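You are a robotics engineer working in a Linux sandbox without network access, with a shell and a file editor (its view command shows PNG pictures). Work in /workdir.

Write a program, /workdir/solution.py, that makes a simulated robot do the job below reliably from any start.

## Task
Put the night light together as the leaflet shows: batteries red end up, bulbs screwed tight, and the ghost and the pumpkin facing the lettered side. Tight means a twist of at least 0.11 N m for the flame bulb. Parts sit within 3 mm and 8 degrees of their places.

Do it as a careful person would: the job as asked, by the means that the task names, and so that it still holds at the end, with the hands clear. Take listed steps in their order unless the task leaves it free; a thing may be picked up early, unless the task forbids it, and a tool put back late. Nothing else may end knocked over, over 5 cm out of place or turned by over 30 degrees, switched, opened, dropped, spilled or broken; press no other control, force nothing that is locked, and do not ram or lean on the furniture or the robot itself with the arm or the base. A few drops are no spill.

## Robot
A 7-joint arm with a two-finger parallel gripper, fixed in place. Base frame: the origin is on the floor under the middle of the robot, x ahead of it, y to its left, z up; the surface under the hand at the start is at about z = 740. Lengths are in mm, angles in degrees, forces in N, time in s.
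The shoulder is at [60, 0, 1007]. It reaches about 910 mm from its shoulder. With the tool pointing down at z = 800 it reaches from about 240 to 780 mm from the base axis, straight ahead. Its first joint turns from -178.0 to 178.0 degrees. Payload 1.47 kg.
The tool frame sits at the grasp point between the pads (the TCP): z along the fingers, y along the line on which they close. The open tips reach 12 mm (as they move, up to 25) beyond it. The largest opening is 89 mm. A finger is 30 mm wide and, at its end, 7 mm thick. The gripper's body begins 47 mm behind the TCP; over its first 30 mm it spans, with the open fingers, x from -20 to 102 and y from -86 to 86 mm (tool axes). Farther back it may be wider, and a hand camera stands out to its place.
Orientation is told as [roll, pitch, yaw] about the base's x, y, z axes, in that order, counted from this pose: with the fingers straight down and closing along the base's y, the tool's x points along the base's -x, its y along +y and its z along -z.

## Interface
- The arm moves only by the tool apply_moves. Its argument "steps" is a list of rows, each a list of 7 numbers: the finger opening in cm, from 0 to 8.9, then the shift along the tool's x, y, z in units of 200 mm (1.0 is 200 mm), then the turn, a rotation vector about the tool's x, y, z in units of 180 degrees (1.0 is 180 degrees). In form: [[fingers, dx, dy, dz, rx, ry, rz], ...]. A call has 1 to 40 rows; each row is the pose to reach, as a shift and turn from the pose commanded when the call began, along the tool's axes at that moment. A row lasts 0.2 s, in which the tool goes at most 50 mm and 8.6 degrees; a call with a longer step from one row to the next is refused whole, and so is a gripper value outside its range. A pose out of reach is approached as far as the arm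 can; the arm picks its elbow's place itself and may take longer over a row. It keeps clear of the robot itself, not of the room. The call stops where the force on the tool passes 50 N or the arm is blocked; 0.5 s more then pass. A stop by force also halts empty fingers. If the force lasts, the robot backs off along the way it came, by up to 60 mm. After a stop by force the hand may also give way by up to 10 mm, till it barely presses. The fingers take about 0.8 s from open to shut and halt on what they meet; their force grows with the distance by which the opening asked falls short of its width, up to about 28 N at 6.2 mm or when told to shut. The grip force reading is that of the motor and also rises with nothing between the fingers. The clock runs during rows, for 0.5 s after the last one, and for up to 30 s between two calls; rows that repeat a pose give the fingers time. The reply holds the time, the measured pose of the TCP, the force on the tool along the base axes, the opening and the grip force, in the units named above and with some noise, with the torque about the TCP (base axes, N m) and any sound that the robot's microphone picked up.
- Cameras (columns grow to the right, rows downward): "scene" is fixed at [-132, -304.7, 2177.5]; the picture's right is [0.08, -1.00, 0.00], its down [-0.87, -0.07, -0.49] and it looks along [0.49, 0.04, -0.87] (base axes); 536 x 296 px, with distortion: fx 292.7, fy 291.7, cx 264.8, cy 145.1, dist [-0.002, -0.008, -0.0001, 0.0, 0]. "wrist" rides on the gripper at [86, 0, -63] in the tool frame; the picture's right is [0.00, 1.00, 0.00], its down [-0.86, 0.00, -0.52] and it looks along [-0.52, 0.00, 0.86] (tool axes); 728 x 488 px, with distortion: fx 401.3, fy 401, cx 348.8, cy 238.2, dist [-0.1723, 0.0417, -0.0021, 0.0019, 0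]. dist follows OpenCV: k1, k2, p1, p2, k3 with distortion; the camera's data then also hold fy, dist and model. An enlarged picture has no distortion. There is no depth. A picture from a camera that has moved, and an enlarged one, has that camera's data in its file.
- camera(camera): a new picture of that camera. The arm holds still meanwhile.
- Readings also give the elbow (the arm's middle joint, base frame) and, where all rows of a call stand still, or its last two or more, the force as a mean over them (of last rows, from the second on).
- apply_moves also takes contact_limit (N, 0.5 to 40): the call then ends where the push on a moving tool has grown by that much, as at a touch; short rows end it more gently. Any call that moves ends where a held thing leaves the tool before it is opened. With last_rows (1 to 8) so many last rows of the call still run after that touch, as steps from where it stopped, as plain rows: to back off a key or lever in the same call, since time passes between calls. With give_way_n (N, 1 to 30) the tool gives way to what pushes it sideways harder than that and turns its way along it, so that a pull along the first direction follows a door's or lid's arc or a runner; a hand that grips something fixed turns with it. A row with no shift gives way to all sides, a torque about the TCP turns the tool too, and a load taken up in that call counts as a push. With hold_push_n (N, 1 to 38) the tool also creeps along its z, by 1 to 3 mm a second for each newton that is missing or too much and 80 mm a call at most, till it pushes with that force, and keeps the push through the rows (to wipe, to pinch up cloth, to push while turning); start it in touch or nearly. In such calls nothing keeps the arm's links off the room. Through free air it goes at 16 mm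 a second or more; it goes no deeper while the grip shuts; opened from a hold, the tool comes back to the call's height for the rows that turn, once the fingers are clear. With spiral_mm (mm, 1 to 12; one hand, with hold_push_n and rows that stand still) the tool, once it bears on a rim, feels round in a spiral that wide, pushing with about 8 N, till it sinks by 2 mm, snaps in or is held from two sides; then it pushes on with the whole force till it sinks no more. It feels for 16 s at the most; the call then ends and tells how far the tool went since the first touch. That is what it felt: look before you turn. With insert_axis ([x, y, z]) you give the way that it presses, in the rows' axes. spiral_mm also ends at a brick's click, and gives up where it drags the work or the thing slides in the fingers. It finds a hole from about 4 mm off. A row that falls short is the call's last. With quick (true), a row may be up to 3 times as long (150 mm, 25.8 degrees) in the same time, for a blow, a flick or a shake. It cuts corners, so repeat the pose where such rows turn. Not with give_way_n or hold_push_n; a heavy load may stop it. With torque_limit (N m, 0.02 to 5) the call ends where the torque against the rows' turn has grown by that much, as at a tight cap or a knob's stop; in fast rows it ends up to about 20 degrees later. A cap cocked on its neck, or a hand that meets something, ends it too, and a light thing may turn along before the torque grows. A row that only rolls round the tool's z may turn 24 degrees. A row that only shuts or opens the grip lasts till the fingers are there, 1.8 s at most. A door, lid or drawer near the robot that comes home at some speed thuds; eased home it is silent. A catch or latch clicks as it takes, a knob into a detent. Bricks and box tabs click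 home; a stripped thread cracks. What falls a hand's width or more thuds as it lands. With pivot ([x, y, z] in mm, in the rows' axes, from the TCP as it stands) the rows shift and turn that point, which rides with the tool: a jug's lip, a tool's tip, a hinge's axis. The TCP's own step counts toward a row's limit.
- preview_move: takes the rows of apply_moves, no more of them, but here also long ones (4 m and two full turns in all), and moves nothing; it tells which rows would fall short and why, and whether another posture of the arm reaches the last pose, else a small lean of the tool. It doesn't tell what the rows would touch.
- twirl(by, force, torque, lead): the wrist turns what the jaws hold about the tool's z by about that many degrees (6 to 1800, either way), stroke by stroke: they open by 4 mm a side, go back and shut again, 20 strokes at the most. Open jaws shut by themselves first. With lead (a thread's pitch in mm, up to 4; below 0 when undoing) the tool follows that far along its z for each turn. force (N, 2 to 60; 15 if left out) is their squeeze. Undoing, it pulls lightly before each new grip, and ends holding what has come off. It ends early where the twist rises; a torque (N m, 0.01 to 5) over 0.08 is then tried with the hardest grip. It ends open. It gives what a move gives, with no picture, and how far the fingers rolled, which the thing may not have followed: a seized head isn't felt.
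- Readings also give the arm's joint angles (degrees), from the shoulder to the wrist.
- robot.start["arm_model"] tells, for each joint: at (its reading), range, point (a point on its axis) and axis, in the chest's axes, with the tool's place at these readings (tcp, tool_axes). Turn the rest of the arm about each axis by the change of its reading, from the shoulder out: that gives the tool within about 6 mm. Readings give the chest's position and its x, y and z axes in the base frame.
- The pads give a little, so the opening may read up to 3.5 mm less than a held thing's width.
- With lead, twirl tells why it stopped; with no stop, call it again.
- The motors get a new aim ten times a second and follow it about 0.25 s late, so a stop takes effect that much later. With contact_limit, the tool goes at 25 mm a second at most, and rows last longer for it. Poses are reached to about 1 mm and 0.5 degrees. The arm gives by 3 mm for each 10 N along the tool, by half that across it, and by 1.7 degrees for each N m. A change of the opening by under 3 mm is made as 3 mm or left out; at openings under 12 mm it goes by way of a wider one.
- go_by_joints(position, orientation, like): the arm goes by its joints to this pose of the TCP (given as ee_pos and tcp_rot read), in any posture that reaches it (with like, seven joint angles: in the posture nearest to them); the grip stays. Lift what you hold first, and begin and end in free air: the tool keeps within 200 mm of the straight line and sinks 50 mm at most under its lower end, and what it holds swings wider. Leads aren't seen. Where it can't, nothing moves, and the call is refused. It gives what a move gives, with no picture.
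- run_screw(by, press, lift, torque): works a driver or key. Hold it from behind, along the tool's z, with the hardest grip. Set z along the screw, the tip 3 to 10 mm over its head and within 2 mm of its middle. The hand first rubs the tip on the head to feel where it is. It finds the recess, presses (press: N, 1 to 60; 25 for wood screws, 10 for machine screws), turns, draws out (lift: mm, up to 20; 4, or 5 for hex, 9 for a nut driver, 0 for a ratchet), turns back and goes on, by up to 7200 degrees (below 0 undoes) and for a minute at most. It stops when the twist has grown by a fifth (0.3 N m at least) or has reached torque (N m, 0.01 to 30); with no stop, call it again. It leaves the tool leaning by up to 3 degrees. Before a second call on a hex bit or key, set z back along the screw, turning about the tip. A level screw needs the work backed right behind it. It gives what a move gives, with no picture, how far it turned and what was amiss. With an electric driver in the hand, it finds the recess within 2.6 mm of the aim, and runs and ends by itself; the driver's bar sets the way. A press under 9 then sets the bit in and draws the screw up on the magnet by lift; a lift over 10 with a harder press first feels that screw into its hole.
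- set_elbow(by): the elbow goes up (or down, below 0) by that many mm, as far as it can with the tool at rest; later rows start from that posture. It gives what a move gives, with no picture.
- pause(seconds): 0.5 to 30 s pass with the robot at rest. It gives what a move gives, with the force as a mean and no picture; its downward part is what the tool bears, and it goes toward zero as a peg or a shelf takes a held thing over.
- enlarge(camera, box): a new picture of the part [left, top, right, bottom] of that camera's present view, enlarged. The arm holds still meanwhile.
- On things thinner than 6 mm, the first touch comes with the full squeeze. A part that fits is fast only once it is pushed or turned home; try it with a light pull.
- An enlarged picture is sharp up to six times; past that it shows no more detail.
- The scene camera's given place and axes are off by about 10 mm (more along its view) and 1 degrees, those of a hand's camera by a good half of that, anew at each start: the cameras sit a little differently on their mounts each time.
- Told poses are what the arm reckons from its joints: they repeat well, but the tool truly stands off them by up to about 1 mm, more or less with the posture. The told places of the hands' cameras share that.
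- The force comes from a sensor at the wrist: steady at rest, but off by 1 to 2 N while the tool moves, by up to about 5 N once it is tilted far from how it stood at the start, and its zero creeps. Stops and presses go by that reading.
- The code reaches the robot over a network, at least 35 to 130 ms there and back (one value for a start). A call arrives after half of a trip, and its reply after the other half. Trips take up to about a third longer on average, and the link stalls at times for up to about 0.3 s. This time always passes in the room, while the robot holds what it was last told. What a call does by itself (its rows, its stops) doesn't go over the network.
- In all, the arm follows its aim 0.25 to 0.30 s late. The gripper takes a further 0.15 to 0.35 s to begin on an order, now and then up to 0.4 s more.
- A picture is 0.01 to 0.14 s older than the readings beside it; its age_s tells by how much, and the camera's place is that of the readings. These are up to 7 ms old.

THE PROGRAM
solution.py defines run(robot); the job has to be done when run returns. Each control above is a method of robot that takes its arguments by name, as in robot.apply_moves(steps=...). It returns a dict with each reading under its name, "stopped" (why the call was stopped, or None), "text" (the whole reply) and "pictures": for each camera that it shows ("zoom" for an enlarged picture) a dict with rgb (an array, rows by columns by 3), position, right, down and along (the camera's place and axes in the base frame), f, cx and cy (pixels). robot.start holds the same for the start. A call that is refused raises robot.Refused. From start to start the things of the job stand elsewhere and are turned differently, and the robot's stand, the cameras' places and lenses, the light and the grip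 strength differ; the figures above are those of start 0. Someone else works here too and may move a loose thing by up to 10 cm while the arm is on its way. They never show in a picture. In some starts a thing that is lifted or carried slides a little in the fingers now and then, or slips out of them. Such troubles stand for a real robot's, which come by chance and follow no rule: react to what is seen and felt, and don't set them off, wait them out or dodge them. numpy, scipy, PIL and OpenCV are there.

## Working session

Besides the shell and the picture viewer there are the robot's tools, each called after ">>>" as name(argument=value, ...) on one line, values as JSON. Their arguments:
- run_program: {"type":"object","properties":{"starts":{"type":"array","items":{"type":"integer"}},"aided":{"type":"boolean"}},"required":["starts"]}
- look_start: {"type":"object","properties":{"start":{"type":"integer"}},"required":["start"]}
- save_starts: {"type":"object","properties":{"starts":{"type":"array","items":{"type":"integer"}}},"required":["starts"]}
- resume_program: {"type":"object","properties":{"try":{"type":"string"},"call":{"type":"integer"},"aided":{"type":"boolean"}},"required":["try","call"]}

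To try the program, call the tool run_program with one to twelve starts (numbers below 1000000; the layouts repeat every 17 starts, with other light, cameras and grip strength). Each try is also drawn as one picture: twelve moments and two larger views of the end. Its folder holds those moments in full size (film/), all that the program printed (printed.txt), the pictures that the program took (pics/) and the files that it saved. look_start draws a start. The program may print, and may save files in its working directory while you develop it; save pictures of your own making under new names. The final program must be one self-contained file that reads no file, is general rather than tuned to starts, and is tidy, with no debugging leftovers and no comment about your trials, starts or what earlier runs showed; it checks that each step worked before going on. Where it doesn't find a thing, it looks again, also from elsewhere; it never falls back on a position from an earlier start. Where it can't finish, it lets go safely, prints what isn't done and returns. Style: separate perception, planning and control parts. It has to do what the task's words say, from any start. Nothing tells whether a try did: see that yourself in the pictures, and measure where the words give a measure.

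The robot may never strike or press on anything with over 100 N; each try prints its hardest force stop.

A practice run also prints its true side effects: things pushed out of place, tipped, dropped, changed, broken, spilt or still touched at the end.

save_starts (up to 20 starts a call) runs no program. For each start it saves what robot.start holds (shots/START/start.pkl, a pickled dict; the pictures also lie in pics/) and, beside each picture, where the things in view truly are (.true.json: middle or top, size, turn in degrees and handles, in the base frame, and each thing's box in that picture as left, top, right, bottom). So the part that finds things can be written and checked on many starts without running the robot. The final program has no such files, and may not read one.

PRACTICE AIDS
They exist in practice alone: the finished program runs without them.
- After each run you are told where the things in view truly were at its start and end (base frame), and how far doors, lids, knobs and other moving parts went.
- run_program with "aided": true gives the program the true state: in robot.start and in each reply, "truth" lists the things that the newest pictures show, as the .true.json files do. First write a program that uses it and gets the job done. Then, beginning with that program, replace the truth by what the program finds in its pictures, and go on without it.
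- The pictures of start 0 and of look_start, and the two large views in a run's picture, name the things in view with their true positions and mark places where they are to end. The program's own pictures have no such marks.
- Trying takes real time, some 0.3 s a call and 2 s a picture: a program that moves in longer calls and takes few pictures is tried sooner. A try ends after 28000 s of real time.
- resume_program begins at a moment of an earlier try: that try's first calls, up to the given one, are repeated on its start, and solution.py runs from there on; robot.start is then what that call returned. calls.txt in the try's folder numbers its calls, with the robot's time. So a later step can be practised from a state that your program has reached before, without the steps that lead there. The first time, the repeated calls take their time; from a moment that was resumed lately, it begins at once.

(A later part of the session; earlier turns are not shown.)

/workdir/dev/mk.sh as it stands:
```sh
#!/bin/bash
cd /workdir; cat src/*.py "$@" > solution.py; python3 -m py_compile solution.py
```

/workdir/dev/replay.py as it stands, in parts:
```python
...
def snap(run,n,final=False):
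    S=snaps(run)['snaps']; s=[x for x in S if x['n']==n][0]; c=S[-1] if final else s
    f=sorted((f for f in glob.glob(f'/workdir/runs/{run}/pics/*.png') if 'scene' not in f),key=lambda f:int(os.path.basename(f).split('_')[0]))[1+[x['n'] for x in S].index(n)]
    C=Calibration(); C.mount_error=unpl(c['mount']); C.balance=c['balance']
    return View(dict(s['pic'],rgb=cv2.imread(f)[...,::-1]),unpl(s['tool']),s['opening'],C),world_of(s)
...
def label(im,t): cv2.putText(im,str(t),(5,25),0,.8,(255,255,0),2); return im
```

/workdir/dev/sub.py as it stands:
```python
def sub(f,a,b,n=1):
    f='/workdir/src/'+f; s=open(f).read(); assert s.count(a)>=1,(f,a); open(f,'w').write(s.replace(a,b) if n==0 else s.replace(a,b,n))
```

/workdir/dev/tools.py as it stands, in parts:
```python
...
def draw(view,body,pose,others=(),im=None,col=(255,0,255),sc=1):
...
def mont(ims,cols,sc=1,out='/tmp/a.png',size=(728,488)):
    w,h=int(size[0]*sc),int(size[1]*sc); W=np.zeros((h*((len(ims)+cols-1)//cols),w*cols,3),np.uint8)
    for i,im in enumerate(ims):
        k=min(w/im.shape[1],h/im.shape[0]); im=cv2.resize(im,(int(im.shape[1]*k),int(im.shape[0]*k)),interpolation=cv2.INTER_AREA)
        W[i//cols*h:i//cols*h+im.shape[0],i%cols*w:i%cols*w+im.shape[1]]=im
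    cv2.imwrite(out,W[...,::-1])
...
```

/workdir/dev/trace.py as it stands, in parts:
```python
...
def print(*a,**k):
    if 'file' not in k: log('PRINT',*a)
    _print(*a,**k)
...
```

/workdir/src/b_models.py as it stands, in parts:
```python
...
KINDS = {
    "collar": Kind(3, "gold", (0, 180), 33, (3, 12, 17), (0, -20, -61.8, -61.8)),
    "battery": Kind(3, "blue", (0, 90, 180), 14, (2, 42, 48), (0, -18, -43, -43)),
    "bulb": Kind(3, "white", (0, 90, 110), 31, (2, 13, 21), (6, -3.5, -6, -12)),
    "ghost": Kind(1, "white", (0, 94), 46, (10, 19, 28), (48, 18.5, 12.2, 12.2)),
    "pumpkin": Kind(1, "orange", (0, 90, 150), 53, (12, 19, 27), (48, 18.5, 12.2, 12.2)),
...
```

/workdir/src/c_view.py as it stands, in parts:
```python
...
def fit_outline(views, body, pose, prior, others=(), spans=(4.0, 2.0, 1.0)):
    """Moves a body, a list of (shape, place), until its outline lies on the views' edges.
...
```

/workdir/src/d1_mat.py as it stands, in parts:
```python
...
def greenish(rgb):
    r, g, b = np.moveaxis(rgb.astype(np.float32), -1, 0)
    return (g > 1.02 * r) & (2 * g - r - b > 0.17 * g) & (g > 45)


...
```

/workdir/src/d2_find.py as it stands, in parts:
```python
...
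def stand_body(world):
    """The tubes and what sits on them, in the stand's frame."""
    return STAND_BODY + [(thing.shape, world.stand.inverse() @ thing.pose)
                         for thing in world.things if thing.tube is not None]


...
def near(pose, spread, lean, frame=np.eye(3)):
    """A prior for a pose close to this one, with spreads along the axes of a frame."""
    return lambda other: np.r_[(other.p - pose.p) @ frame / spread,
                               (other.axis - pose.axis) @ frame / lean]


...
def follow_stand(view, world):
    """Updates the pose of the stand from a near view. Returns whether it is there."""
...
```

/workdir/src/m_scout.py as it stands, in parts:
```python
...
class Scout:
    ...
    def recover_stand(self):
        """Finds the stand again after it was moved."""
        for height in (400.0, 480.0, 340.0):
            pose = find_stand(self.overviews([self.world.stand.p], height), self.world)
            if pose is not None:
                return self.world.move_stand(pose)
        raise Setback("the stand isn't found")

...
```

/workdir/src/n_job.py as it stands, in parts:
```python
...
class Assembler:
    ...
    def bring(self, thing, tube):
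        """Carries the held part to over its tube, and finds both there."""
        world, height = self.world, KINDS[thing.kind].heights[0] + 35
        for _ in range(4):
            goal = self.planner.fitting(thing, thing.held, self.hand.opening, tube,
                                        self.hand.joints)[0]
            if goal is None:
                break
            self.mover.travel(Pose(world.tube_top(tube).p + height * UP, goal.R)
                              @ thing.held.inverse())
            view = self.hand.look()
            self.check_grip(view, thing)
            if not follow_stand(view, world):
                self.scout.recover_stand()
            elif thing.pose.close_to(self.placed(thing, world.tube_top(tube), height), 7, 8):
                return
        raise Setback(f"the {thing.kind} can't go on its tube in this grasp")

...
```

```bash
cd /workdir; cat > /tmp/t.py <<'E'
exec(open('/workdir/dev/replay.py').read())
run='018_start24'
ims=[]
for n in (213,216,227,260):
    v,W=snap(run,n)
    load = [(W.load.shape, W.load.pose)] if W.load else []
    loose = [(t.shape, t.pose) for t in W.loose()]
    pose, share = fit_outline([v], stand_body(W), W.stand, near(W.stand, (3, 3, 0.3), 0.001), load + loose)
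    print(n,share,pose.p-W.stand.p)
    ims.append(label(draw(v,stand_body(W),pose,load+loose),n))
mont(ims,2,1)
E
python3 /tmp/t.py; sed -n '/^class Edges/,$p' src/c_view.py
```

```text
213 0.5068205666316894 [-1.09  1.62 -1.67]
216 0.6534823731728289 [-0.22 -0.4   0.24]
227 0.3117709437963945 [-0.25  2.39 -0.4 ]
260 0.5572082379862701 [-0.33  3.45 -1.11]
class Edges:
    """The outline of a body in one view, with the picture's edges found across it."""

    def __init__(self, view, body, pose, others, span):
        solids = [(shape, pose @ place) for shape, place in body]
        pixel = np.linalg.norm(solids[0][1].p - view.eye) / view.f[0]
        points, tangents = [], []
        for shape, place in solids:
            p, t = shape.outline(place.local(view.eye), max(1.0, 2 * pixel))
            points.append(place(p))
            tangents.append(t @ place.R.T)
        points, tangents = np.vstack(points), np.vstack(tangents)
        across = np.cross(unit(points - view.eye), tangents)
        keep = np.linalg.norm(across, axis=1) > 0.15
        keep[keep] = view.sees(points[keep], solids + list(others))
        self.pixel, self.eye = pixel, view.eye
        self.start, self.across = points[keep], unit(across[keep])
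        self.points = pose.local(self.start)
        self.offsets = self.strength = np.zeros((0, 1))
        if keep.any():
            paints = {paint for shape, _ in body for paint in shape.paints if paint in PAINTS}
            self._search(view, tangents[keep], span, view.paint(*paints))

    def _search(self, view, tangents, span, own_paint):
        step = max(0.7 * self.pixel, span / 40)
        offsets = np.arange(-np.ceil(span / step) - 2, np.ceil(span / step) + 3) * step
        line = self.start[:, None] + offsets[:, None] * self.across[:, None]
        side = max(0.3, self.pixel) * tangents[:, None]
        colour = sum(sample(view.contrast, view.project(line + k * side)) for k in (-1, 0, 1)) / 3
        slope = np.linalg.norm(colour[:, 2:] - colour[:, :-2], axis=2)
        before, here, after = slope[:, :-2], slope[:, 1:-1], slope[:, 2:]
        peak = (here >= before) & (here > after) & (here > 4.0)
        peak &= view.framed(view.project(line[:, 2:-2]))
        shift = 0.5 * (before - after) / np.minimum(before - 2 * here + after, -1e-6)
        self.offsets = offsets[2:-2] + step * np.clip(shift, -0.5, 0.5)
        aside = 2.5 * step * self.across[:, None]
        own = np.maximum(*(sample(own_paint, view.project(line[:, 2:-2] + k * aside))
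                           for k in (-1, 1)))
        self.strength = np.where(peak, here / (here + 25.0) * np.minimum(0.15 + 1.2 * own, 1), 0.0)

    def match(self, pose, spread):
        """Each outline point's gap to its likeliest edge, and how much that counts."""
        moved = np.sum((pose(self.points) - self.start) * self.across, axis=1)
        gaps = self.offsets - moved[:, None]
        weight = self.strength / (1 + (gaps / max(spread, 0.7 * self.pixel)) ** 2) ** 2
        rows, best = np.arange(len(gaps)), weight.argmax(axis=1)
        return gaps[rows, best], weight[rows, best]


def fit_outline(views, body, pose, prior, others=(), spans=(4.0, 2.0, 1.0)):
    """Moves a body, a list of (shape, place), until its outline lies on the views' edges.

    prior(pose) gives misfits, in standard deviations, with what else is known.
    Returns the pose and the share of the outline that found an edge.
    """
    middle = np.mean([place(shape.middle) for shape, place in body], axis=0)
    round_body = all(np.hypot(*place.p[:2]) < 5 for _, place in body)

    def nudged(base, d):
        return base.turned(Rotation.from_rotvec(d[3:]).as_matrix(), base(middle)).shifted(d[:3])

    for span in spans:
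        edges = [Edges(view, body, pose, others, 1.3 * span) for view in views]
        edges = [e for e in edges if len(e.points)]
        if not edges:
            return pose, 0.0
        for spread in span * np.array([1, 0.8, 0.6, 0.45, 0.35, 0.28, 0.25]):
            misfit = prior(pose)
            J = np.stack([(prior(nudged(pose, d)) - misfit) / 1e-4 for d in 1e-4 * np.eye(6)], 1)
            H = J.T @ J + np.diag([0.05, 0.05, 0.05, 30, 30, 30])
            H[3:, 3:] += 1e9 * round_body * np.outer(pose.axis, pose.axis)
            g = -J.T @ misfit
            for e in edges:
                gaps, weight = e.match(pose, spread)
                J = np.c_[e.across, np.cross(pose(e.points) - pose(middle), e.across)]
                weight = weight / (0.25 ** 2 + e.pixel ** 2 + 0.2 * spread ** 2)
                H += J.T @ (J * weight[:, None])
                g += J.T @ (weight * gaps)
            pose = nudged(pose, np.linalg.solve(H, g))
    found = []
    for e in edges:
        gaps, weight = e.match(pose, 0.4)
        found.append((np.abs(gaps) < max(0.45, e.pixel)) & (weight > 0.05))
    return pose, float(np.concatenate(found).mean())
```

View /tmp/a.png

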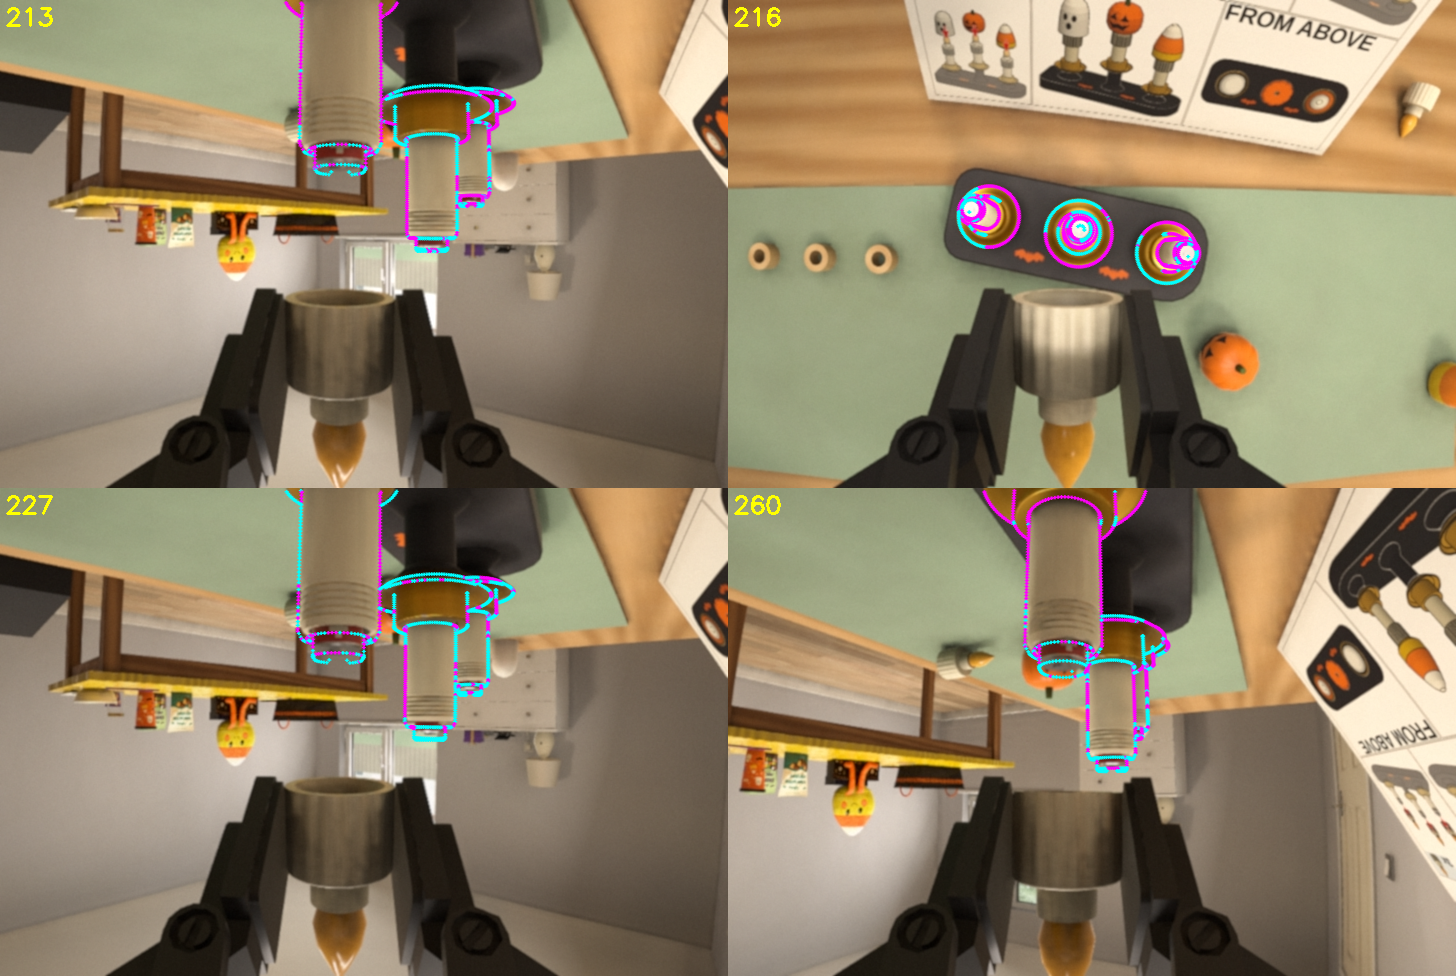

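```bash
cd /workdir; cat > /tmp/e.py <<'E'
exec(open('/workdir/dev/sub.py').read())
sub('n_job.py','''        world, height = self.world, KINDS[thing.kind].heights[0] + 35
        for _ in range(4):''','''        world, height, just_found = self.world, KINDS[thing.kind].heights[0] + 35, False
        for _ in range(4):''')
sub('n_job.py','''            if not follow_stand(view, world):
                self.scout.recover_stand()
            elif''','''            if not (follow_stand(view, world) or just_found):
                self.scout.recover_stand()
                just_found = True
            elif''')
E
python3 /tmp/e.py; dev/mk.sh dev/trace.py; grep -h "PRINT" runs/01[4-8]*/dev.log | sed 's/.*PRINT //; s/, .* tube:/:/' | sort | uniq -c | sort -rn | head -30; export OMP_NUM_THREADS=1 OPENBLAS_NUM_THREADS=1; (timeout 500 python3 dev/t_stress.py 0 6 > /tmp/s0.txt & timeout 500 python3 dev/t_stress.py 6 12 > /tmp/s1.txt; wait); cat /tmp/s0.txt /tmp/s1.txt
```

```text
     30 battery: the fingers missed the battery
     20 bulb: the way down is barred
     16 The night light is put together.
     10 pumpkin: the pumpkin wasn't where it had been seen
     10 battery: the hand has no way to take the part
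      8 pumpkin: the pumpkin doesn't show its face
      8 ghost: there is no place to look from
      8 battery: the battery doesn't go on
      3 collar: the collar slipped out of the fingers
      2 ghost: the ghost wasn't where it had been seen
      2 collar: the fingers missed the collar
      2 collar: the collar wasn't where it had been seen
      2 bulb: the fingers missed the bulb
      2 bulb: the bulb slipped out of the fingers
      2 battery: the battery wasn't where it had been seen
      2 battery: the battery isn't seated
      1 pumpkin: the pumpkin is turned by 4 degrees
      1 pumpkin: the pumpkin is turned by -8 degrees
      1 ghost: the ghost is turned by -9 degrees
      1 corn: the corn wasn't where it had been seen
      1 bulb: the bulb wasn't where it had been seen
      1 bulb: the bulb can't go on its tube in this grasp
      1 battery: the battery slipped out of the fingers
      1 Not done: ghost on the left tube, pumpkin on the middle tube
      1 Not done: collar on the left tube, collar on the right tube, collar on the middle tube, battery on the left tube, battery on the right tube, battery on the middle tube, bulb on the left tube, bulb on the right tube, bulb on the middle tube, ghost on the left tube, corn on the right tube, pumpkin on the middle tube
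      1 Not done: bulb on the right tube, bulb on the middle tube, corn on the right tube, pumpkin on the middle tube
      1 Not done: battery on the right tube, bulb on the right tube, corn on the right tube
      1 Not done: battery on the middle tube, bulb on the middle tube, pumpkin on the middle tube
      1 Not done: battery on the left tube, battery on the right tube, battery on the middle tube, bulb on the left tube, bulb on the right tube, bulb on the middle tube, ghost on the left tube, corn on the right tube, pumpkin on the middle tube
      1 Giving up: the mat isn't found
0 [] 11s
1 [] 16s
2 [] 15s
3 ['bulb1:bulb park c7 s-15 5s'] 16s
4 [] 20s
5 [] 23s
6 ['STUCK bulb1 [([408.0, 192.0], 890, 90)]'] 24s
7 [] 22s
8 [] 28s
9 [] 12s
10 [] 19s
11 [] 10s
```

>>> run_program(starts=[17,33,18,19,21,25,27,28,30,31,34,35], aided=true)

```text
start 17: the program ran to its end; ended at 871 s after 321 calls; force stops 0; side effects: none; picture: runs/019_start17/film.png
truly, at the start (base frame, mm): candle stand middle [561.0, 163.0, 809.0], turned -132.0 degrees; drip collar middle [448.0, 263.0, 755.0], turned -138.0 degrees; battery middle [527.0, 275.0, 771.0], turned 43.0 degrees; drip collar middle [177.0, 385.0, 755.0], turned 27.0 degrees; battery middle [131.0, 462.0, 765.0], turned -69.0 degrees; drip collar middle [298.0, 429.0, 755.0], turned 135.0 degrees; battery middle [223.0, 346.0, 771.0], turned 40.0 degrees; ghost shade middle [675.0, -131.0, 776.0], turned 50.0 degrees; pumpkin shade middle [584.0, 327.0, 774.0], turned 124.0 degrees; candy corn shade middle [837.0, 4.0, 777.0], turned -122.0 degrees; flame bulb middle [562.0, 34.0, 761.0], turned -66.0 degrees; flame bulb middle [853.0, 148.0, 753.0], turned 35.0 degrees; flame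 bulb middle [761.0, -118.0, 761.0], turned -177.0 degrees
truly, at the end (base frame, mm): candle stand middle [561.0, 163.0, 809.0], turned -132.0 degrees; drip collar middle [615.0, 223.0, 795.0], turned 179.0 degrees; drip collar middle [561.0, 163.0, 820.0], turned -30.0 degrees; drip collar middle [507.0, 105.0, 795.0], turned 113.0 degrees; ghost shade middle [615.0, 222.0, 890.0], turned -132.0 degrees; pumpkin shade middle [560.0, 164.0, 913.0], turned -131.0 degrees; candy corn shade middle [506.0, 104.0, 891.0], turned -104.0 degrees; flame bulb middle [615.0, 222.0, 866.0], turned 137.0 degrees; flame bulb middle [561.0, 163.0, 891.0], turned 59.0 degrees; flame bulb middle [507.0, 104.0, 866.0], turned -45.0 degrees; lamp board middle [501.0, 204.0, 751.0], turned -45.0 degrees
The night light is put together.

start 33: the program ran to its end; ended at 1044 s after 358 calls; force stops 0; side effects: none; picture: runs/019_start33/film.png
truly, at the start (base frame, mm): candle stand middle [367.0, 424.0, 809.0], turned -45.0 degrees; drip collar middle [189.0, 419.0, 755.0], turned 22.0 degrees; battery middle [361.0, 569.0, 771.0], turned -169.0 degrees; drip collar middle [66.0, 475.0, 755.0], turned 158.0 degrees; battery middle [175.0, 692.0, 771.0], turned -32.0 degrees; drip collar middle [154.0, 786.0, 754.0], turned 137.0 degrees; battery middle [168.0, 600.0, 771.0], turned -68.0 degrees; ghost shade middle [590.0, 233.0, 776.0], turned 74.0 degrees; pumpkin shade middle [271.0, 320.0, 774.0], turned 0.0 degrees; candy corn shade middle [540.0, 103.0, 777.0], turned -169.0 degrees; flame bulb middle [534.0, 272.0, 761.0], turned 152.0 degrees; flame bulb middle [726.0, 261.0, 753.0], turned 1.0 degrees; lamp board middle [325.0,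 381.0, 751.0], turned -45.0 degrees
truly, at the end (base frame, mm): candle stand middle [367.0, 424.0, 809.0], turned -45.0 degrees; drip collar middle [311.0, 481.0, 795.0], turned 7.0 degrees; drip collar middle [424.0, 366.0, 795.0], turned 111.0 degrees; drip collar middle [367.0, 424.0, 820.0], turned 17.0 degrees; ghost shade middle [311.0, 481.0, 890.0], turned -46.0 degrees; pumpkin shade middle [367.0, 424.0, 914.0], turned -47.0 degrees; candy corn shade middle [424.0, 366.0, 891.0], turned -125.0 degrees; flame bulb middle [311.0, 480.0, 866.0], turned 150.0 degrees; flame bulb middle [424.0, 367.0, 866.0], turned -29.0 degrees; flame bulb middle [367.0, 424.0, 891.0], turned -29.0 degrees; lamp board middle [325.0, 381.0, 751.0], turned -45.0 degrees; night light leaflet middle [499.0, 614.0, 873.0], turned -43.0 degrees
truly, parts that move: brown carton left bottom flap turns from 90 (shut) to 0 (open) degrees: 0 at the start, 0 to 0 on the way, 0 at the end; brown carton front bottom flap turns from 90 (shut) to 0 (open) degrees: 0 at the start, 0 to 0 on the way, 0 at the end; brown carton left wall turns from 90 (shut) to 0 (open) degrees: 2 at the start, 2 to 2 on the way, 2 at the end
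The night light is put together.

start 18: the program ran to its end; ended at 1035 s after 374 calls; force stops 0; side effects: none; picture: runs/019_start18/film.png
truly, at the start (base frame, mm): candle stand middle [564.0, 317.0, 809.0], turned -28.0 degrees; drip collar middle [412.0, 265.0, 755.0], turned -167.0 degrees; battery middle [295.0, 292.0, 771.0], turned 1.0 degrees; drip collar middle [373.0, 589.0, 755.0], turned -29.0 degrees; battery middle [280.0, 423.0, 771.0], turned 50.0 degrees; drip collar middle [222.0, 527.0, 755.0], turned -107.0 degrees; battery middle [158.0, 455.0, 771.0], turned -116.0 degrees; ghost shade middle [911.0, -88.0, 770.0], turned -112.0 degrees; pumpkin shade middle [535.0, 101.0, 774.0], turned 64.0 degrees; candy corn shade middle [611.0, -28.0, 777.0], turned -135.0 degrees; flame bulb middle [689.0, 98.0, 761.0], turned -5.0 degrees; flame bulb middle [679.0, -44.0, 761.0], turned 66.0 degrees; flame bulb middle [820.0, 134.0, 761.0], turned -79.0 degrees; lamp board middle [515.0, 236.0, 751.0], turned -46.0 degrees
truly, at the end (base frame, mm): candle stand middle [564.0, 317.0, 809.0], turned -28.0 degrees; drip collar middle [635.0, 280.0, 795.0], turned 163.0 degrees; drip collar middle [565.0, 317.0, 820.0], turned -56.0 degrees; drip collar middle [494.0, 355.0, 795.0], turned -156.0 degrees; ghost shade middle [494.0, 355.0, 890.0], turned -29.0 degrees; pumpkin shade middle [564.0, 317.0, 913.0], turned -27.0 degrees; candy corn shade middle [635.0, 279.0, 891.0], turned -103.0 degrees; flame bulb middle [635.0, 279.0, 866.0], turned -100.0 degrees; flame bulb middle [494.0, 354.0, 866.0], turned 122.0 degrees; flame bulb middle [564.0, 317.0, 891.0], turned 86.0 degrees; lamp board middle [515.0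, 236.0, 751.0], turned -46.0 degrees; night light leaflet middle [709.0, 478.0, 873.0], turned -45.0 degrees
The night light is put together.

start 19: the program ran to its end; ended at 965 s after 353 calls; force stops 0; side effects: none; picture: runs/019_start19/film.png
truly, at the start (base frame, mm): candle stand middle [359.0, 189.0, 809.0], turned -60.0 degrees; drip collar middle [361.0, 368.0, 755.0], turned 55.0 degrees; battery middle [235.0, 335.0, 771.0], turned 48.0 degrees; drip collar middle [149.0, 407.0, 755.0], turned 28.0 degrees; battery middle [5.0, 489.0, 765.0], turned 134.0 degrees; drip collar middle [262.0, 662.0, 755.0], turned 127.0 degrees; battery middle [300.0, 482.0, 771.0], turned 88.0 degrees; ghost shade middle [740.0, 175.0, 776.0], turned -133.0 degrees; pumpkin shade middle [535.0, 331.0, 774.0], turned -50.0 degrees; candy corn shade middle [714.0, -37.0, 777.0], turned 151.0 degrees; flame bulb middle [640.0, 252.0, 761.0], turned -173.0 degrees; flame bulb middle [740.0, 62.0, 761.0], turned -117.0 degrees; flame bulb middle [672.0, 103.0, 761.0], turned -63.0 degrees; lamp board middle [431.0, 275.0, 751.0], turned -45.0 degrees
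truly, at the end (base frame, mm): candle stand middle [358.0, 189.0, 809.0], turned -60.0 degrees; drip collar middle [358.0, 188.0, 820.0], turned 37.0 degrees; drip collar middle [318.0, 258.0, 795.0], turned 0.0 degrees; drip collar middle [398.0, 119.0, 795.0], turned 114.0 degrees; ghost shade middle [318.0, 259.0, 890.0], turned -61.0 degrees; pumpkin shade middle [358.0, 188.0, 913.0], turned -59.0 degrees; candy corn shade middle [398.0, 119.0, 891.0], turned 166.0 degrees; flame bulb middle [398.0, 119.0, 866.0], turned -70.0 degrees; flame bulb middle [358.0, 189.0, 891.0], turned 72.0 degrees; flame bulb middle [319.0, 258.0, 866.0], turned 117.0 degrees; lamp board middle [431.0, 275.0, 751.0], turned -45.0 degrees
truly, parts that move: brown carton back bottom flap turns from 90 (shut) to 0 (open) degrees: 0 at the start, 0 to 0 on the way, 0 at the end; brown carton front bottom flap turns from 90 (shut) to 0 (open) degrees: 0 at the start, 0 to 0 on the way, 0 at the end; brown carton back wall turns from 90 (shut) to 0 (open) degrees: 178 at the start, 178 to 178 on the way, 178 at the end; brown carton left bottom flap turns from 90 (shut) to 0 (open) degrees: 0 at the start, 0 to 0 on the way, 0 at the end
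The night light is put together.

start 21: the program ran to its end; ended at 1013 s after 373 calls; force stops 0; side effects: none; picture: runs/019_start21/film.png
truly, at the start (base frame, mm): candle stand middle [538.0, -147.0, 809.0], turned 100.0 degrees; drip collar middle [375.0, -124.0, 755.0], turned -178.0 degrees; battery middle [622.0, 30.0, 765.0], turned -152.0 degrees; drip collar middle [332.0, 129.0, 755.0], turned 80.0 degrees; battery middle [645.0, 177.0, 747.0], turned -90.0 degrees; drip collar middle [415.0, 263.0, 755.0], turned 159.0 degrees; ghost shade middle [413.0, -423.0, 776.0], turned 126.0 degrees; pumpkin shade middle [363.0, -208.0, 774.0], turned 92.0 degrees; candy corn shade middle [592.0, -435.0, 777.0], turned 158.0 degrees; flame bulb middle [455.0, -330.0, 761.0], turned 37.0 degrees; flame bulb middle [631.0, -508.0, 755.0], turned -153.0 degrees; flame bulb middle [586.0, -577.0, 761.0], turned -158.0 degrees; lamp board middle [449.0, -160.0, 751.0], turned -90.0 degrees; night light leaflet middle [756.0, -232.0, 873.0], turned -89.0 degrees
truly, at the end (base frame, mm): candle stand middle [538.0, -146.0, 809.0], turned 100.0 degrees; drip collar middle [524.0, -67.0, 795.0], turned -160.0 degrees; drip collar middle [538.0, -145.0, 820.0], turned 45.0 degrees; drip collar middle [552.0, -224.0, 795.0], turned 62.0 degrees; ghost shade middle [552.0, -224.0, 890.0], turned 101.0 degrees; pumpkin shade middle [538.0, -146.0, 914.0], turned 101.0 degrees; candy corn shade middle [525.0, -67.0, 891.0], turned -162.0 degrees; flame bulb middle [552.0, -224.0, 866.0], turned -81.0 degrees; flame bulb middle [538.0, -146.0, 891.0], turned 75.0 degrees; flame bulb middle [524.0, -67.0, 866.0], turned 52.0 degrees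; lamp board middle [449.0, -160.0, 751.0], turned -90.0 degrees; night light leaflet middle [756.0, -232.0, 873.0], turned -89.0 degrees
bulb, middle tube: the fingers missed the bulb
bulb, middle tube: the fingers missed the bulb
The night light is put together.

start 25: the program ran to its end; ended at 1093 s after 413 calls; force stops 0; side effects: none; picture: runs/019_start25/film.png
truly, at the start (base frame, mm): candle stand middle [327.0, -98.0, 809.0], turned -67.0 degrees; drip collar middle [439.0, 99.0, 755.0], turned -137.0 degrees; battery middle [534.0, -90.0, 771.0], turned -89.0 degrees; drip collar middle [587.0, 168.0, 755.0], turned -63.0 degrees; battery middle [456.0, 299.0, 771.0], turned -142.0 degrees; drip collar middle [395.0, 293.0, 755.0], turned 60.0 degrees; battery middle [510.0, 280.0, 771.0], turned -16.0 degrees; ghost shade middle [626.0, -510.0, 770.0], turned 7.0 degrees; pumpkin shade middle [488.0, -178.0, 774.0], turned 85.0 degrees; candy corn shade middle [383.0, -509.0, 777.0], turned 154.0 degrees; flame bulb middle [629.0, -350.0, 755.0], turned -81.0 degrees
truly, at the end (base frame, mm): candle stand middle [327.0, -99.0, 809.0], turned -68.0 degrees; drip collar middle [297.0, -24.0, 795.0], turned -115.0 degrees; drip collar middle [357.0, -173.0, 795.0], turned -128.0 degrees; drip collar middle [326.0, -99.0, 820.0], turned -2.0 degrees; ghost shade middle [298.0, -25.0, 890.0], turned -66.0 degrees; pumpkin shade middle [326.0, -99.0, 913.0], turned -70.0 degrees; candy corn shade middle [357.0, -173.0, 891.0], turned 176.0 degrees; flame bulb middle [297.0, -24.0, 866.0], turned 54.0 degrees; flame bulb middle [327.0, -99.0, 891.0], turned 9.0 degrees; flame bulb middle [357.0, -173.0, 866.0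], turned 9.0 degrees; lamp board middle [439.0, -107.0, 751.0], turned -91.0 degrees
truly, parts that move: brown carton left bottom flap turns from 90 (shut) to 0 (open) degrees: 0 at the start, 0 to 0 on the way, 0 at the end; brown carton left wall turns from 90 (shut) to 0 (open) degrees: 2 at the start, 2 to 2 on the way, 2 at the end; brown carton back bottom flap turns from 90 (shut) to 0 (open) degrees: 0 at the start, 0 to 0 on the way, 0 at the end
ghost, left tube: the ghost is turned by -6 degrees
The night light is put together.

start 27: the program ran to its end; ended at 1076 s after 410 calls; force stops 0; side effects: none; picture: runs/019_start27/film.png
truly, at the start (base frame, mm): candle stand middle [548.0, -239.0, 809.0], turned 82.0 degrees; drip collar middle [378.0, -41.0, 755.0], turned 62.0 degrees; battery middle [571.0, -13.0, 771.0], turned 82.0 degrees; drip collar middle [446.0, 197.0, 755.0], turned -157.0 degrees; battery middle [376.0, 191.0, 771.0], turned 44.0 degrees; drip collar middle [337.0, 133.0, 755.0], turned 101.0 degrees; battery middle [528.0, 262.0, 771.0], turned 11.0 degrees; ghost shade middle [481.0, -574.0, 776.0], turned -148.0 degrees; pumpkin shade middle [384.0, -325.0, 774.0], turned 0.0 degrees; candy corn shade middle [498.0, -459.0, 777.0], turned -16.0 degrees; flame bulb middle [338.0, -238.0, 761.0], turned -148.0 degrees; lamp board middle [452.0, -164.0, 751.0], turned -90.0 degrees; night light leaflet middle [771.0, -168.0, 873.0], turned -98.0 degrees
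truly, at the end (base frame, mm): candle stand middle [549.0, -239.0, 809.0], turned 82.0 degrees; drip collar middle [560.0, -160.0, 795.0], turned 40.0 degrees; drip collar middle [538.0, -319.0, 795.0], turned 106.0 degrees; drip collar middle [549.0, -239.0, 820.0], turned 47.0 degrees; ghost shade middle [538.0, -319.0, 890.0], turned 82.0 degrees; pumpkin shade middle [549.0, -239.0, 913.0], turned 82.0 degrees; candy corn shade middle [560.0, -160.0, 891.0], turned 23.0 degrees; flame bulb middle [560.0, -160.0, 866.0], turned 43.0 degrees; flame bulb middle [549.0, -239.0, 891.0], turned -96.0 degrees; flame bulb middle [538.0, -319.0, 866.0], turned -135.0 degrees; lamp board middle [452.0, -164.0, 751.0], turned -90.0 degrees; night light leaflet middle [771.0, -168.0, 873.0], turned -98.0 degrees
corn, right tube: the corn wasn't where it had been seen
The night light is put together.

start 28: the program ran to its end; ended at 1180 s after 439 calls; force stops 0; side effects: none; picture: runs/019_start28/film.png
truly, at the start (base frame, mm): candle stand middle [448.0, 352.0, 809.0], turned -53.0 degrees; drip collar middle [380.0, 250.0, 755.0], turned -124.0 degrees; battery middle [544.0, 433.0, 747.0], turned 137.0 degrees; drip collar middle [168.0, 441.0, 755.0], turned 38.0 degrees; drip collar middle [304.0, 634.0, 754.0], turned -120.0 degrees; battery middle [142.0, 610.0, 765.0], turned 138.0 degrees; ghost shade middle [785.0, 54.0, 776.0], turned 53.0 degrees; pumpkin shade middle [496.0, 100.0, 774.0], turned 75.0 degrees; candy corn shade middle [641.0, 1.0, 777.0], turned -134.0 degrees; flame bulb middle [473.0, 194.0, 761.0], turned -6.0 degrees; flame bulb middle [810.0, 169.0, 755.0], turned 16.0 degrees; flame bulb middle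 [725.0, -95.0, 755.0], turned 180.0 degrees; lamp board middle [431.0, 275.0, 751.0], turned -45.0 degrees
truly, at the end (base frame, mm): candle stand middle [448.0, 353.0, 809.0], turned -53.0 degrees; drip collar middle [497.0, 290.0, 795.0], turned -117.0 degrees; drip collar middle [400.0, 417.0, 795.0], turned 14.0 degrees; drip collar middle [448.0, 353.0, 820.0], turned -138.0 degrees; ghost shade middle [400.0, 417.0, 890.0], turned -56.0 degrees; pumpkin shade middle [448.0, 353.0, 913.0], turned -53.0 degrees; candy corn shade middle [497.0, 289.0, 891.0], turned -97.0 degrees; flame bulb middle [497.0, 289.0, 866.0], turned -49.0 degrees; flame bulb middle [448.0, 353.0, 891.0], turned -11.0 degrees; flame bulb middle [400.0, 417.0, 866.0], turned 129.0 degrees; lamp board middle [431.0, 275.0, 751.0], turned -45.0 degrees; night light leaflet middle [613.0, 546.0, 873.0], turned -53.0 degrees
battery, middle tube: the battery slipped out of the fingers
battery, middle tube: the battery slipped out of the fingers
bulb, middle tube: the bulb slipped out of the fingers
The night light is put together.

start 30: the program ran to its end; ended at 1030 s after 385 calls; force stops 0; side effects: none; picture: runs/019_start30/film.png
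truly, at the start (base frame, mm): candle stand middle [505.0, 320.0, 809.0], turned 152.0 degrees; drip collar middle [341.0, 303.0, 755.0], turned -19.0 degrees; battery middle [329.0, 425.0, 771.0], turned 31.0 degrees; drip collar middle [157.0, 445.0, 755.0], turned 41.0 degrees; drip collar middle [186.0, 366.0, 755.0], turned 28.0 degrees; battery middle [356.0, 512.0, 771.0], turned 81.0 degrees; ghost shade middle [789.0, 163.0, 773.0], turned -103.0 degrees; pumpkin shade middle [588.0, 59.0, 774.0], turned 16.0 degrees; candy corn shade middle [833.0, 82.0, 777.0], turned 74.0 degrees; flame bulb middle [528.0, 1.0, 761.0], turned -119.0 degrees; flame bulb middle [744.0, -2.0, 761.0], turned 1.0 degrees; flame bulb middle [725.0, -88.0, 761.0], turned -49.0 degrees; lamp board middle [463.0, 232.0, 751.0], turned -45.0 degrees; night light leaflet middle [670.0, 504.0, 873.0], turned -40.0 degrees
truly, at the end (base frame, mm): candle stand middle [506.0, 320.0, 809.0], turned 152.0 degrees; drip collar middle [506.0, 320.0, 820.0], turned -33.0 degrees; drip collar middle [577.0, 283.0, 795.0], turned -46.0 degrees; drip collar middle [434.0, 357.0, 795.0], turned -5.0 degrees; ghost shade middle [576.0, 282.0, 890.0], turned 152.0 degrees; pumpkin shade middle [506.0, 320.0, 913.0], turned 151.0 degrees; candy corn shade middle [435.0, 357.0, 891.0], turned 137.0 degrees; flame bulb middle [576.0, 283.0, 866.0], turned -68.0 degrees; flame bulb middle [506.0, 320.0, 891.0], turned 113.0 degrees; flame bulb middle [435.0, 357.0, 866.0], turned 144.0 degrees; lamp board middle [463.0, 232.0, 751.0], turned -45.0 degrees; night light leaflet middle [670.0, 504.0, 873.0], turned -40.0 degrees
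The night light is put together.

start 31: the program ran to its end; ended at 42 s after 19 calls; force stops 0; side effects: none; picture: runs/019_start31/film.png
truly, at the start (base frame, mm): candle stand middle [624.0, 278.0, 809.0], turned 118.0 degrees; drip collar middle [410.0, 381.0, 755.0], turned 177.0 degrees; battery middle [391.0, 253.0, 771.0], turned 46.0 degrees; drip collar middle [332.0, 421.0, 755.0], turned -43.0 degrees; battery middle [145.0, 502.0, 765.0], turned -20.0 degrees; drip collar middle [166.0, 418.0, 755.0], turned 104.0 degrees; battery middle [502.0, 531.0, 747.0], turned 135.0 degrees; ghost shade middle [881.0, 118.0, 776.0], turned -139.0 degrees; pumpkin shade middle [514.0, 127.0, 774.0], turned 26.0 degrees; candy corn shade middle [713.0, 58.0, 777.0], turned -180.0 degrees; flame bulb middle [633.0, 95.0, 761.0], turned 79.0 degrees; flame bulb middle [753.0, -117.0, 761.0], turned 11.0 degrees; flame bulb middle [663.0, 3.0, 761.0], turned -55.0 degrees; lamp board middle [542.0, 229.0, 751.0], turned -43.0 degrees
truly, at the end (base frame, mm): candle stand middle [624.0, 278.0, 809.0], turned 118.0 degrees; drip collar middle [410.0, 381.0, 755.0], turned 177.0 degrees; battery middle [391.0, 253.0, 771.0], turned 46.0 degrees; drip collar middle [332.0, 421.0, 755.0], turned -43.0 degrees; battery middle [145.0, 502.0, 765.0], turned -20.0 degrees; drip collar middle [166.0, 418.0, 755.0], turned 104.0 degrees; battery middle [502.0, 531.0, 747.0], turned 135.0 degrees; ghost shade middle [881.0, 118.0, 776.0], turned -139.0 degrees; pumpkin shade middle [514.0, 127.0, 774.0], turned 26.0 degrees; candy corn shade middle [713.0, 58.0, 777.0], turned -180.0 degrees; flame bulb middle [633.0, 95.0, 761.0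], turned 79.0 degrees; flame bulb middle [663.0, 3.0, 761.0], turned -55.0 degrees
Giving up: the mat isn't found
Not done: collar on the left tube, collar on the right tube, collar on the middle tube, battery on the left tube, battery on the right tube, battery on the middle tube, bulb on the left tube, bulb on the right tube, bulb on the middle tube, ghost on the left tube, corn on the right tube, pumpkin on the middle tube

start 34: the program ran to its end; ended at 946 s after 350 calls; force stops 0; side effects: none; picture: runs/019_start34/film.png
truly, at the start (base frame, mm): candle stand middle [561.0, 163.0, 809.0], turned -132.0 degrees; drip collar middle [448.0, 263.0, 755.0], turned -138.0 degrees; battery middle [527.0, 275.0, 771.0], turned 43.0 degrees; drip collar middle [177.0, 385.0, 755.0], turned 27.0 degrees; battery middle [131.0, 462.0, 765.0], turned -69.0 degrees; drip collar middle [298.0, 429.0, 755.0], turned 135.0 degrees; battery middle [223.0, 346.0, 771.0], turned 40.0 degrees; ghost shade middle [675.0, -131.0, 776.0], turned 50.0 degrees; pumpkin shade middle [584.0, 327.0, 774.0], turned 124.0 degrees; candy corn shade middle [837.0, 4.0, 777.0], turned -122.0 degrees; flame bulb middle [562.0, 34.0, 761.0], turned -66.0 degrees; flame bulb middle [853.0, 148.0, 753.0], turned 35.0 degrees; flame bulb middle [761.0, -118.0, 761.0], turned -177.0 degrees; lamp board middle [501.0, 204.0, 751.0], turned -45.0 degrees
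truly, at the end (base frame, mm): candle stand middle [560.0, 163.0, 809.0], turned -133.0 degrees; drip collar middle [614.0, 222.0, 795.0], turned 164.0 degrees; drip collar middle [560.0, 164.0, 820.0], turned -27.0 degrees; drip collar middle [506.0, 105.0, 795.0], turned 66.0 degrees; ghost shade middle [615.0, 221.0, 890.0], turned -133.0 degrees; pumpkin shade middle [560.0, 163.0, 913.0], turned -133.0 degrees; candy corn shade middle [506.0, 104.0, 891.0], turned -104.0 degrees; flame bulb middle [615.0, 222.0, 866.0], turned 142.0 degrees; flame bulb middle [560.0, 163.0, 891.0], turned 60.0 degrees; flame bulb middle [506.0, 104.0, 866.0], turned -45.0 degrees; lamp board middle [501.0, 204.0, 751.0], turned -45.0 degrees; night light leaflet middle [698.0, 478.0, 873.0], turned -42.0 degrees
collar, left tube: the fingers missed the collar
collar, left tube: the collar wasn't where it had been seen
The night light is put together.

start 35: the program ran to its end; ended at 1043 s after 411 calls; force stops 0; side effects: none; picture: runs/019_start35/film.png
truly, at the start (base frame, mm): candle stand middle [564.0, 317.0, 809.0], turned -28.0 degrees; drip collar middle [412.0, 265.0, 755.0], turned -167.0 degrees; drip collar middle [222.0, 527.0, 755.0], turned -107.0 degrees; battery middle [158.0, 455.0, 771.0], turned -116.0 degrees; ghost shade middle [911.0, -88.0, 770.0], turned -112.0 degrees; pumpkin shade middle [535.0, 101.0, 774.0], turned 64.0 degrees; candy corn shade middle [611.0, -28.0, 777.0], turned -135.0 degrees; flame bulb middle [689.0, 98.0, 761.0], turned -5.0 degrees; flame bulb middle [679.0, -44.0, 761.0], turned 66.0 degrees; flame bulb middle [820.0, 134.0, 761.0], turned -79.0 degrees
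truly, at the end (base frame, mm): candle stand middle [563.0, 316.0, 809.0], turned -28.0 degrees; drip collar middle [493.0, 354.0, 795.0], turned -134.0 degrees; drip collar middle [563.0, 316.0, 820.0], turned -57.0 degrees; drip collar middle [634.0, 278.0, 795.0], turned -145.0 degrees; ghost shade middle [493.0, 354.0, 890.0], turned -28.0 degrees; pumpkin shade middle [563.0, 316.0, 914.0], turned -27.0 degrees; candy corn shade middle [634.0, 277.0, 891.0], turned -87.0 degrees; flame bulb middle [634.0, 278.0, 866.0], turned -82.0 degrees; flame bulb middle [493.0, 354.0, 866.0], turned 121.0 degrees; flame bulb middle [563.0, 316.0, 891.0], turned 153.0 degrees; lamp board middle [515.0, 236.0, 751.0], turned -46.0 degrees; night light leaflet middle [709.0, 478.0, 873.0], turned -45.0 degrees
truly, parts that move: brown carton left bottom flap turns from 90 (shut) to 0 (open) degrees: 0 at the start, 0 to 0 on the way, 0 at the end; brown carton front bottom flap turns from 90 (shut) to 0 (open) degrees: 0 at the start, 0 to 0 on the way, 0 at the end; brown carton back bottom flap turns from 90 (shut) to 0 (open) degrees: 0 at the start, 0 to 0 on the way, 0 at the end
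The night light is put together.
```

```bash
cd /workdir; cat runs/019_start31/dev.log | cut -c1-150; cat > /tmp/t.py <<'E'
exec(open('/workdir/dev/replay.py').read())
run='019_start31'
fs=sorted(glob.glob(f'runs/{run}/pics/*wrist.png'))
ims=[cv2.imread(f)[...,::-1].copy() for f in fs[:4]]
ms=[np.dstack([greenish(cv2.blur(i,(5,5)))*255]*3).astype(np.uint8) for i in ims]
cv2.imwrite('/tmp/a.png',cv2.resize(np.vstack([np.hstack(ims[:3]),np.hstack(ms[:3])]),None,fx=.7,fy=.7)[...,::-1])
E
python3 /tmp/t.py; sed -n '1,/^class Edges/p' src/c_view.py
```

```text
   2     5s  untwist [  55.8  -11.6    0.5  115.1    0.1   76.5 -123.7] [  0.8 -31.3  -0.5 138.1  -0.9  40.1   1.1]
  16    38s  untwist [135.  -38.3 -13.3 128.7 -27.7  61.3  36.5] [-103.9  -27.9   -2.1  135.7   -2.2   39.1    1.5]
  18    39s PRINT Giving up: the mat isn't found
  19    42s PRINT Not done: collar on the left tube, collar on the right tube, collar on the middle tube, battery on the left tube, battery on the rig
  19    42s END real 46
# =============================================================================
# Perception
# =============================================================================

# Mean and spread of log(red / green), log(green / blue) and log(brightness) for each paint,
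# with the white balance that gives the mat its own colour.
MAT_COLOUR = np.array([140.0, 155.0, 128.0])
PAINTS = {
    "mat": ((-0.10, 0.17, 5.0), (0.022, 0.025, 0.35)),
    "wood": ((0.22, 0.37, 4.9), (0.04, 0.06, 0.35)),
    "white": ((0.05, 0.14, 5.25), (0.035, 0.05, 0.3)),
    "gold": ((0.27, 0.92, 4.4), (0.10, 0.23, 0.55)),
    "orange": ((0.58, 0.92, 4.65), (0.07, 0.22, 0.3)),
    "blue": ((-0.16, -0.28, 4.1), (0.12, 0.12, 0.35)),
    "red": ((0.75, 0.13, 4.45), (0.2, 0.13, 0.3)),
    "green": ((-0.05, 0.62, 4.15), (0.1, 0.13, 0.3)),
    "dark": ((0.03, 0.02, 3.9), (0.05, 0.06, 0.4)),
}
LAYERS = list(PAINTS) + ["print"]


def paint_layers(rgb, balance):
    """For each pixel, how likely it shows each paint; 'print' is all but mat and wood."""
    r, g, b = np.log(cv2.GaussianBlur(rgb * balance.astype(np.float32), (0, 0), 0.7) + 15).T
    colour = [(r - g).T, (g - b).T, ((r + g + b) / 3).T]
    likely = [(1 + sum(((c - m) / s) ** 2 for c, m, s in zip(colour, mean, spread)) / 5) ** -4
              / float(np.prod(spread)) for mean, spread in PAINTS.values()]
    total = sum(likely) + 1.0
    layers = [each / total for each in likely]
    return np.stack(layers + [1 - layers[0] - layers[1]])


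class Calibration:
    """How the wrist camera truly sits on its mount, and how it renders colours."""

    def __init__(self):
        self.mount_error = Pose()
        self.balance = np.ones(3)


class View:
    """A picture of the wrist camera."""

    def __init__(self, picture, tool, opening, calibration):
        self.rgb = np.ascontiguousarray(picture["rgb"])
        self.size = np.array(self.rgb.shape[1::-1])
        self.f = np.array([picture["f"], picture.get("fy", picture["f"])])
        self.centre = np.array([picture["cx"], picture["cy"]])
        self.dist = np.array(picture.get("dist", np.zeros(5)), float)
        axes = np.array([picture["right"], picture["down"], picture["along"]]).T
        self.told = Pose(picture["position"], Rotation.from_matrix(axes).as_matrix())
        self.tool, self.opening, self.calibration = tool, opening, calibration

    @property
    def camera(self):
        return self.told @ self.calibration.mount_error

    @property
    def eye(self):
        return self.camera.p

    def project(self, points):
        q = self.camera.local(points)
        depth = np.maximum(q[..., 2], 1e-3)
        x, y = np.clip(q[..., 0] / depth, -1.6, 1.6), np.clip(q[..., 1] / depth, -1.6, 1.6)
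        k1, k2, p1, p2 = self.dist[:4]
        r2 = x * x + y * y
        radial = 1 + k1 * r2 + k2 * r2 * r2
        return np.stack([x * radial + 2 * p1 * x * y + p2 * (r2 + 2 * x * x),
                         y * radial + 2 * p2 * x * y + p1 * (r2 + 2 * y * y)],
                        -1) * self.f + self.centre

    def directions(self, pixels):
        """Unit rays through these pixels, in the camera's frame."""
        K = np.array([[self.f[0], 0, self.centre[0]], [0, self.f[1], self.centre[1]], [0, 0, 1]])
        flat = cv2.undistortPointsIter(np.asarray(pixels, float).reshape(-1, 1, 2), K, self.dist,
                                       None, None, (cv2.TERM_CRITERIA_COUNT, 20, 0))[:, 0]
        return unit(np.c_[flat, np.ones(len(flat))])

    def on_level(self, pixels, z):
        """Where the rays through these pixels meet the height z."""
        rays = self.directions(pixels) @ self.camera.R.T
        return self.eye + rays * ((z - self.eye[2]) / np.minimum(rays[:, 2], -1e-3))[:, None]

    def framed(self, pixels, border=2):
        return np.all((pixels >= border) & (pixels <= self.size - 1 - border), axis=-1)

    def behind_fingers(self, points, margin=1.0):
        eye = self.tool.local(self.eye)
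        rays = self.tool.local(points) - eye
        rays = np.where(np.abs(rays) < 1e-9, 1e-9, rays)
        hidden = np.zeros(rays.shape[:-1], bool)
        for low, high in finger_boxes(self.opening):
            t1 = (np.array(low) - margin - eye) / rays
            t2 = (np.array(high) + margin - eye) / rays
            enter, leave = np.minimum(t1, t2).max(-1), np.maximum(t1, t2).min(-1)
            hidden |= (enter < leave) & (enter < 1) & (leave > 0)
        return hidden

    def sees(self, points, solids=(), margin=1.0):
        """Which points lie in the picture, hidden neither by the fingers nor by these solids."""
        seen = self.framed(self.project(points)) & ~self.behind_fingers(points, margin)
        rays = unit(self.eye - points)
        for shape, pose in solids:
            to_middle = pose(shape.middle) - points
            along = np.sum(to_middle * rays, axis=1)
            near = seen & (along > -shape.reach) & (
                np.sum(to_middle ** 2, axis=1) - along ** 2 < shape.reach ** 2)
            if near.any():
                first = np.maximum(along[near] - shape.reach, 0.5)[:, None]
                t = first + (along[near, None] + shape.reach - first) * np.linspace(0, 1, 50) ** 1.3
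                march = points[near, None] + t[..., None] * rays[near, None]
                seen[near] = shape.distance(pose.local(march)).min(axis=1) > -0.12
        return seen

    def silhouette(self, clouds, margin):
        """A mask of the pixels that these convex clouds cover, grown by a margin in mm."""
        mask = np.zeros(self.rgb.shape[:2], np.uint8)
        for cloud in clouds:
            q = self.camera.local(cloud)
            shown = (q[:, 2] > 5) & (np.abs(q[:, :2]).max(axis=1) < 1.6 * q[:, 2])
            if shown.sum() > 2:
                hull = cv2.convexHull(self.project(cloud[shown]).round().astype(np.int32))
                cv2.fillConvexPoly(mask, hull, 1)
                width = 2 * margin * self.f[0] / np.median(q[shown, 2])
                cv2.polylines(mask, [hull], True, 1, int(np.clip(width, 1, 200)))
        return mask > 0

    @cached_property
    def finger_mask(self):
        corners = grid_points(*[np.linspace(0, 1, 4)] * 3)
        return self.silhouette([self.tool(low + corners * np.subtract(high, low))
                                for low, high in finger_boxes(self.opening)], 1.0)

    @cached_property
    def contrast(self):
        """Brightness and two colour differences."""
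        mix = np.array([[0.33, 0.33, 0.33], [1.2, -1.2, 0], [0.5, 0.5, -1.0]], np.float32)
        return cv2.GaussianBlur(self.rgb.astype(np.float32) @ mix.T, (0, 0), 0.8)

    @cached_property
    def paints(self):
        return paint_layers(self.rgb, self.calibration.balance)

    def paint(self, *names):
        return sum(self.paints[LAYERS.index(name)] for name in names)


def sample(image, pixels):
    at = pixels.astype(np.float32)
    return cv2.remap(image, at[..., 0], at[..., 1], cv2.INTER_LINEAR,
                     borderMode=cv2.BORDER_REPLICATE)


class Edges:
```

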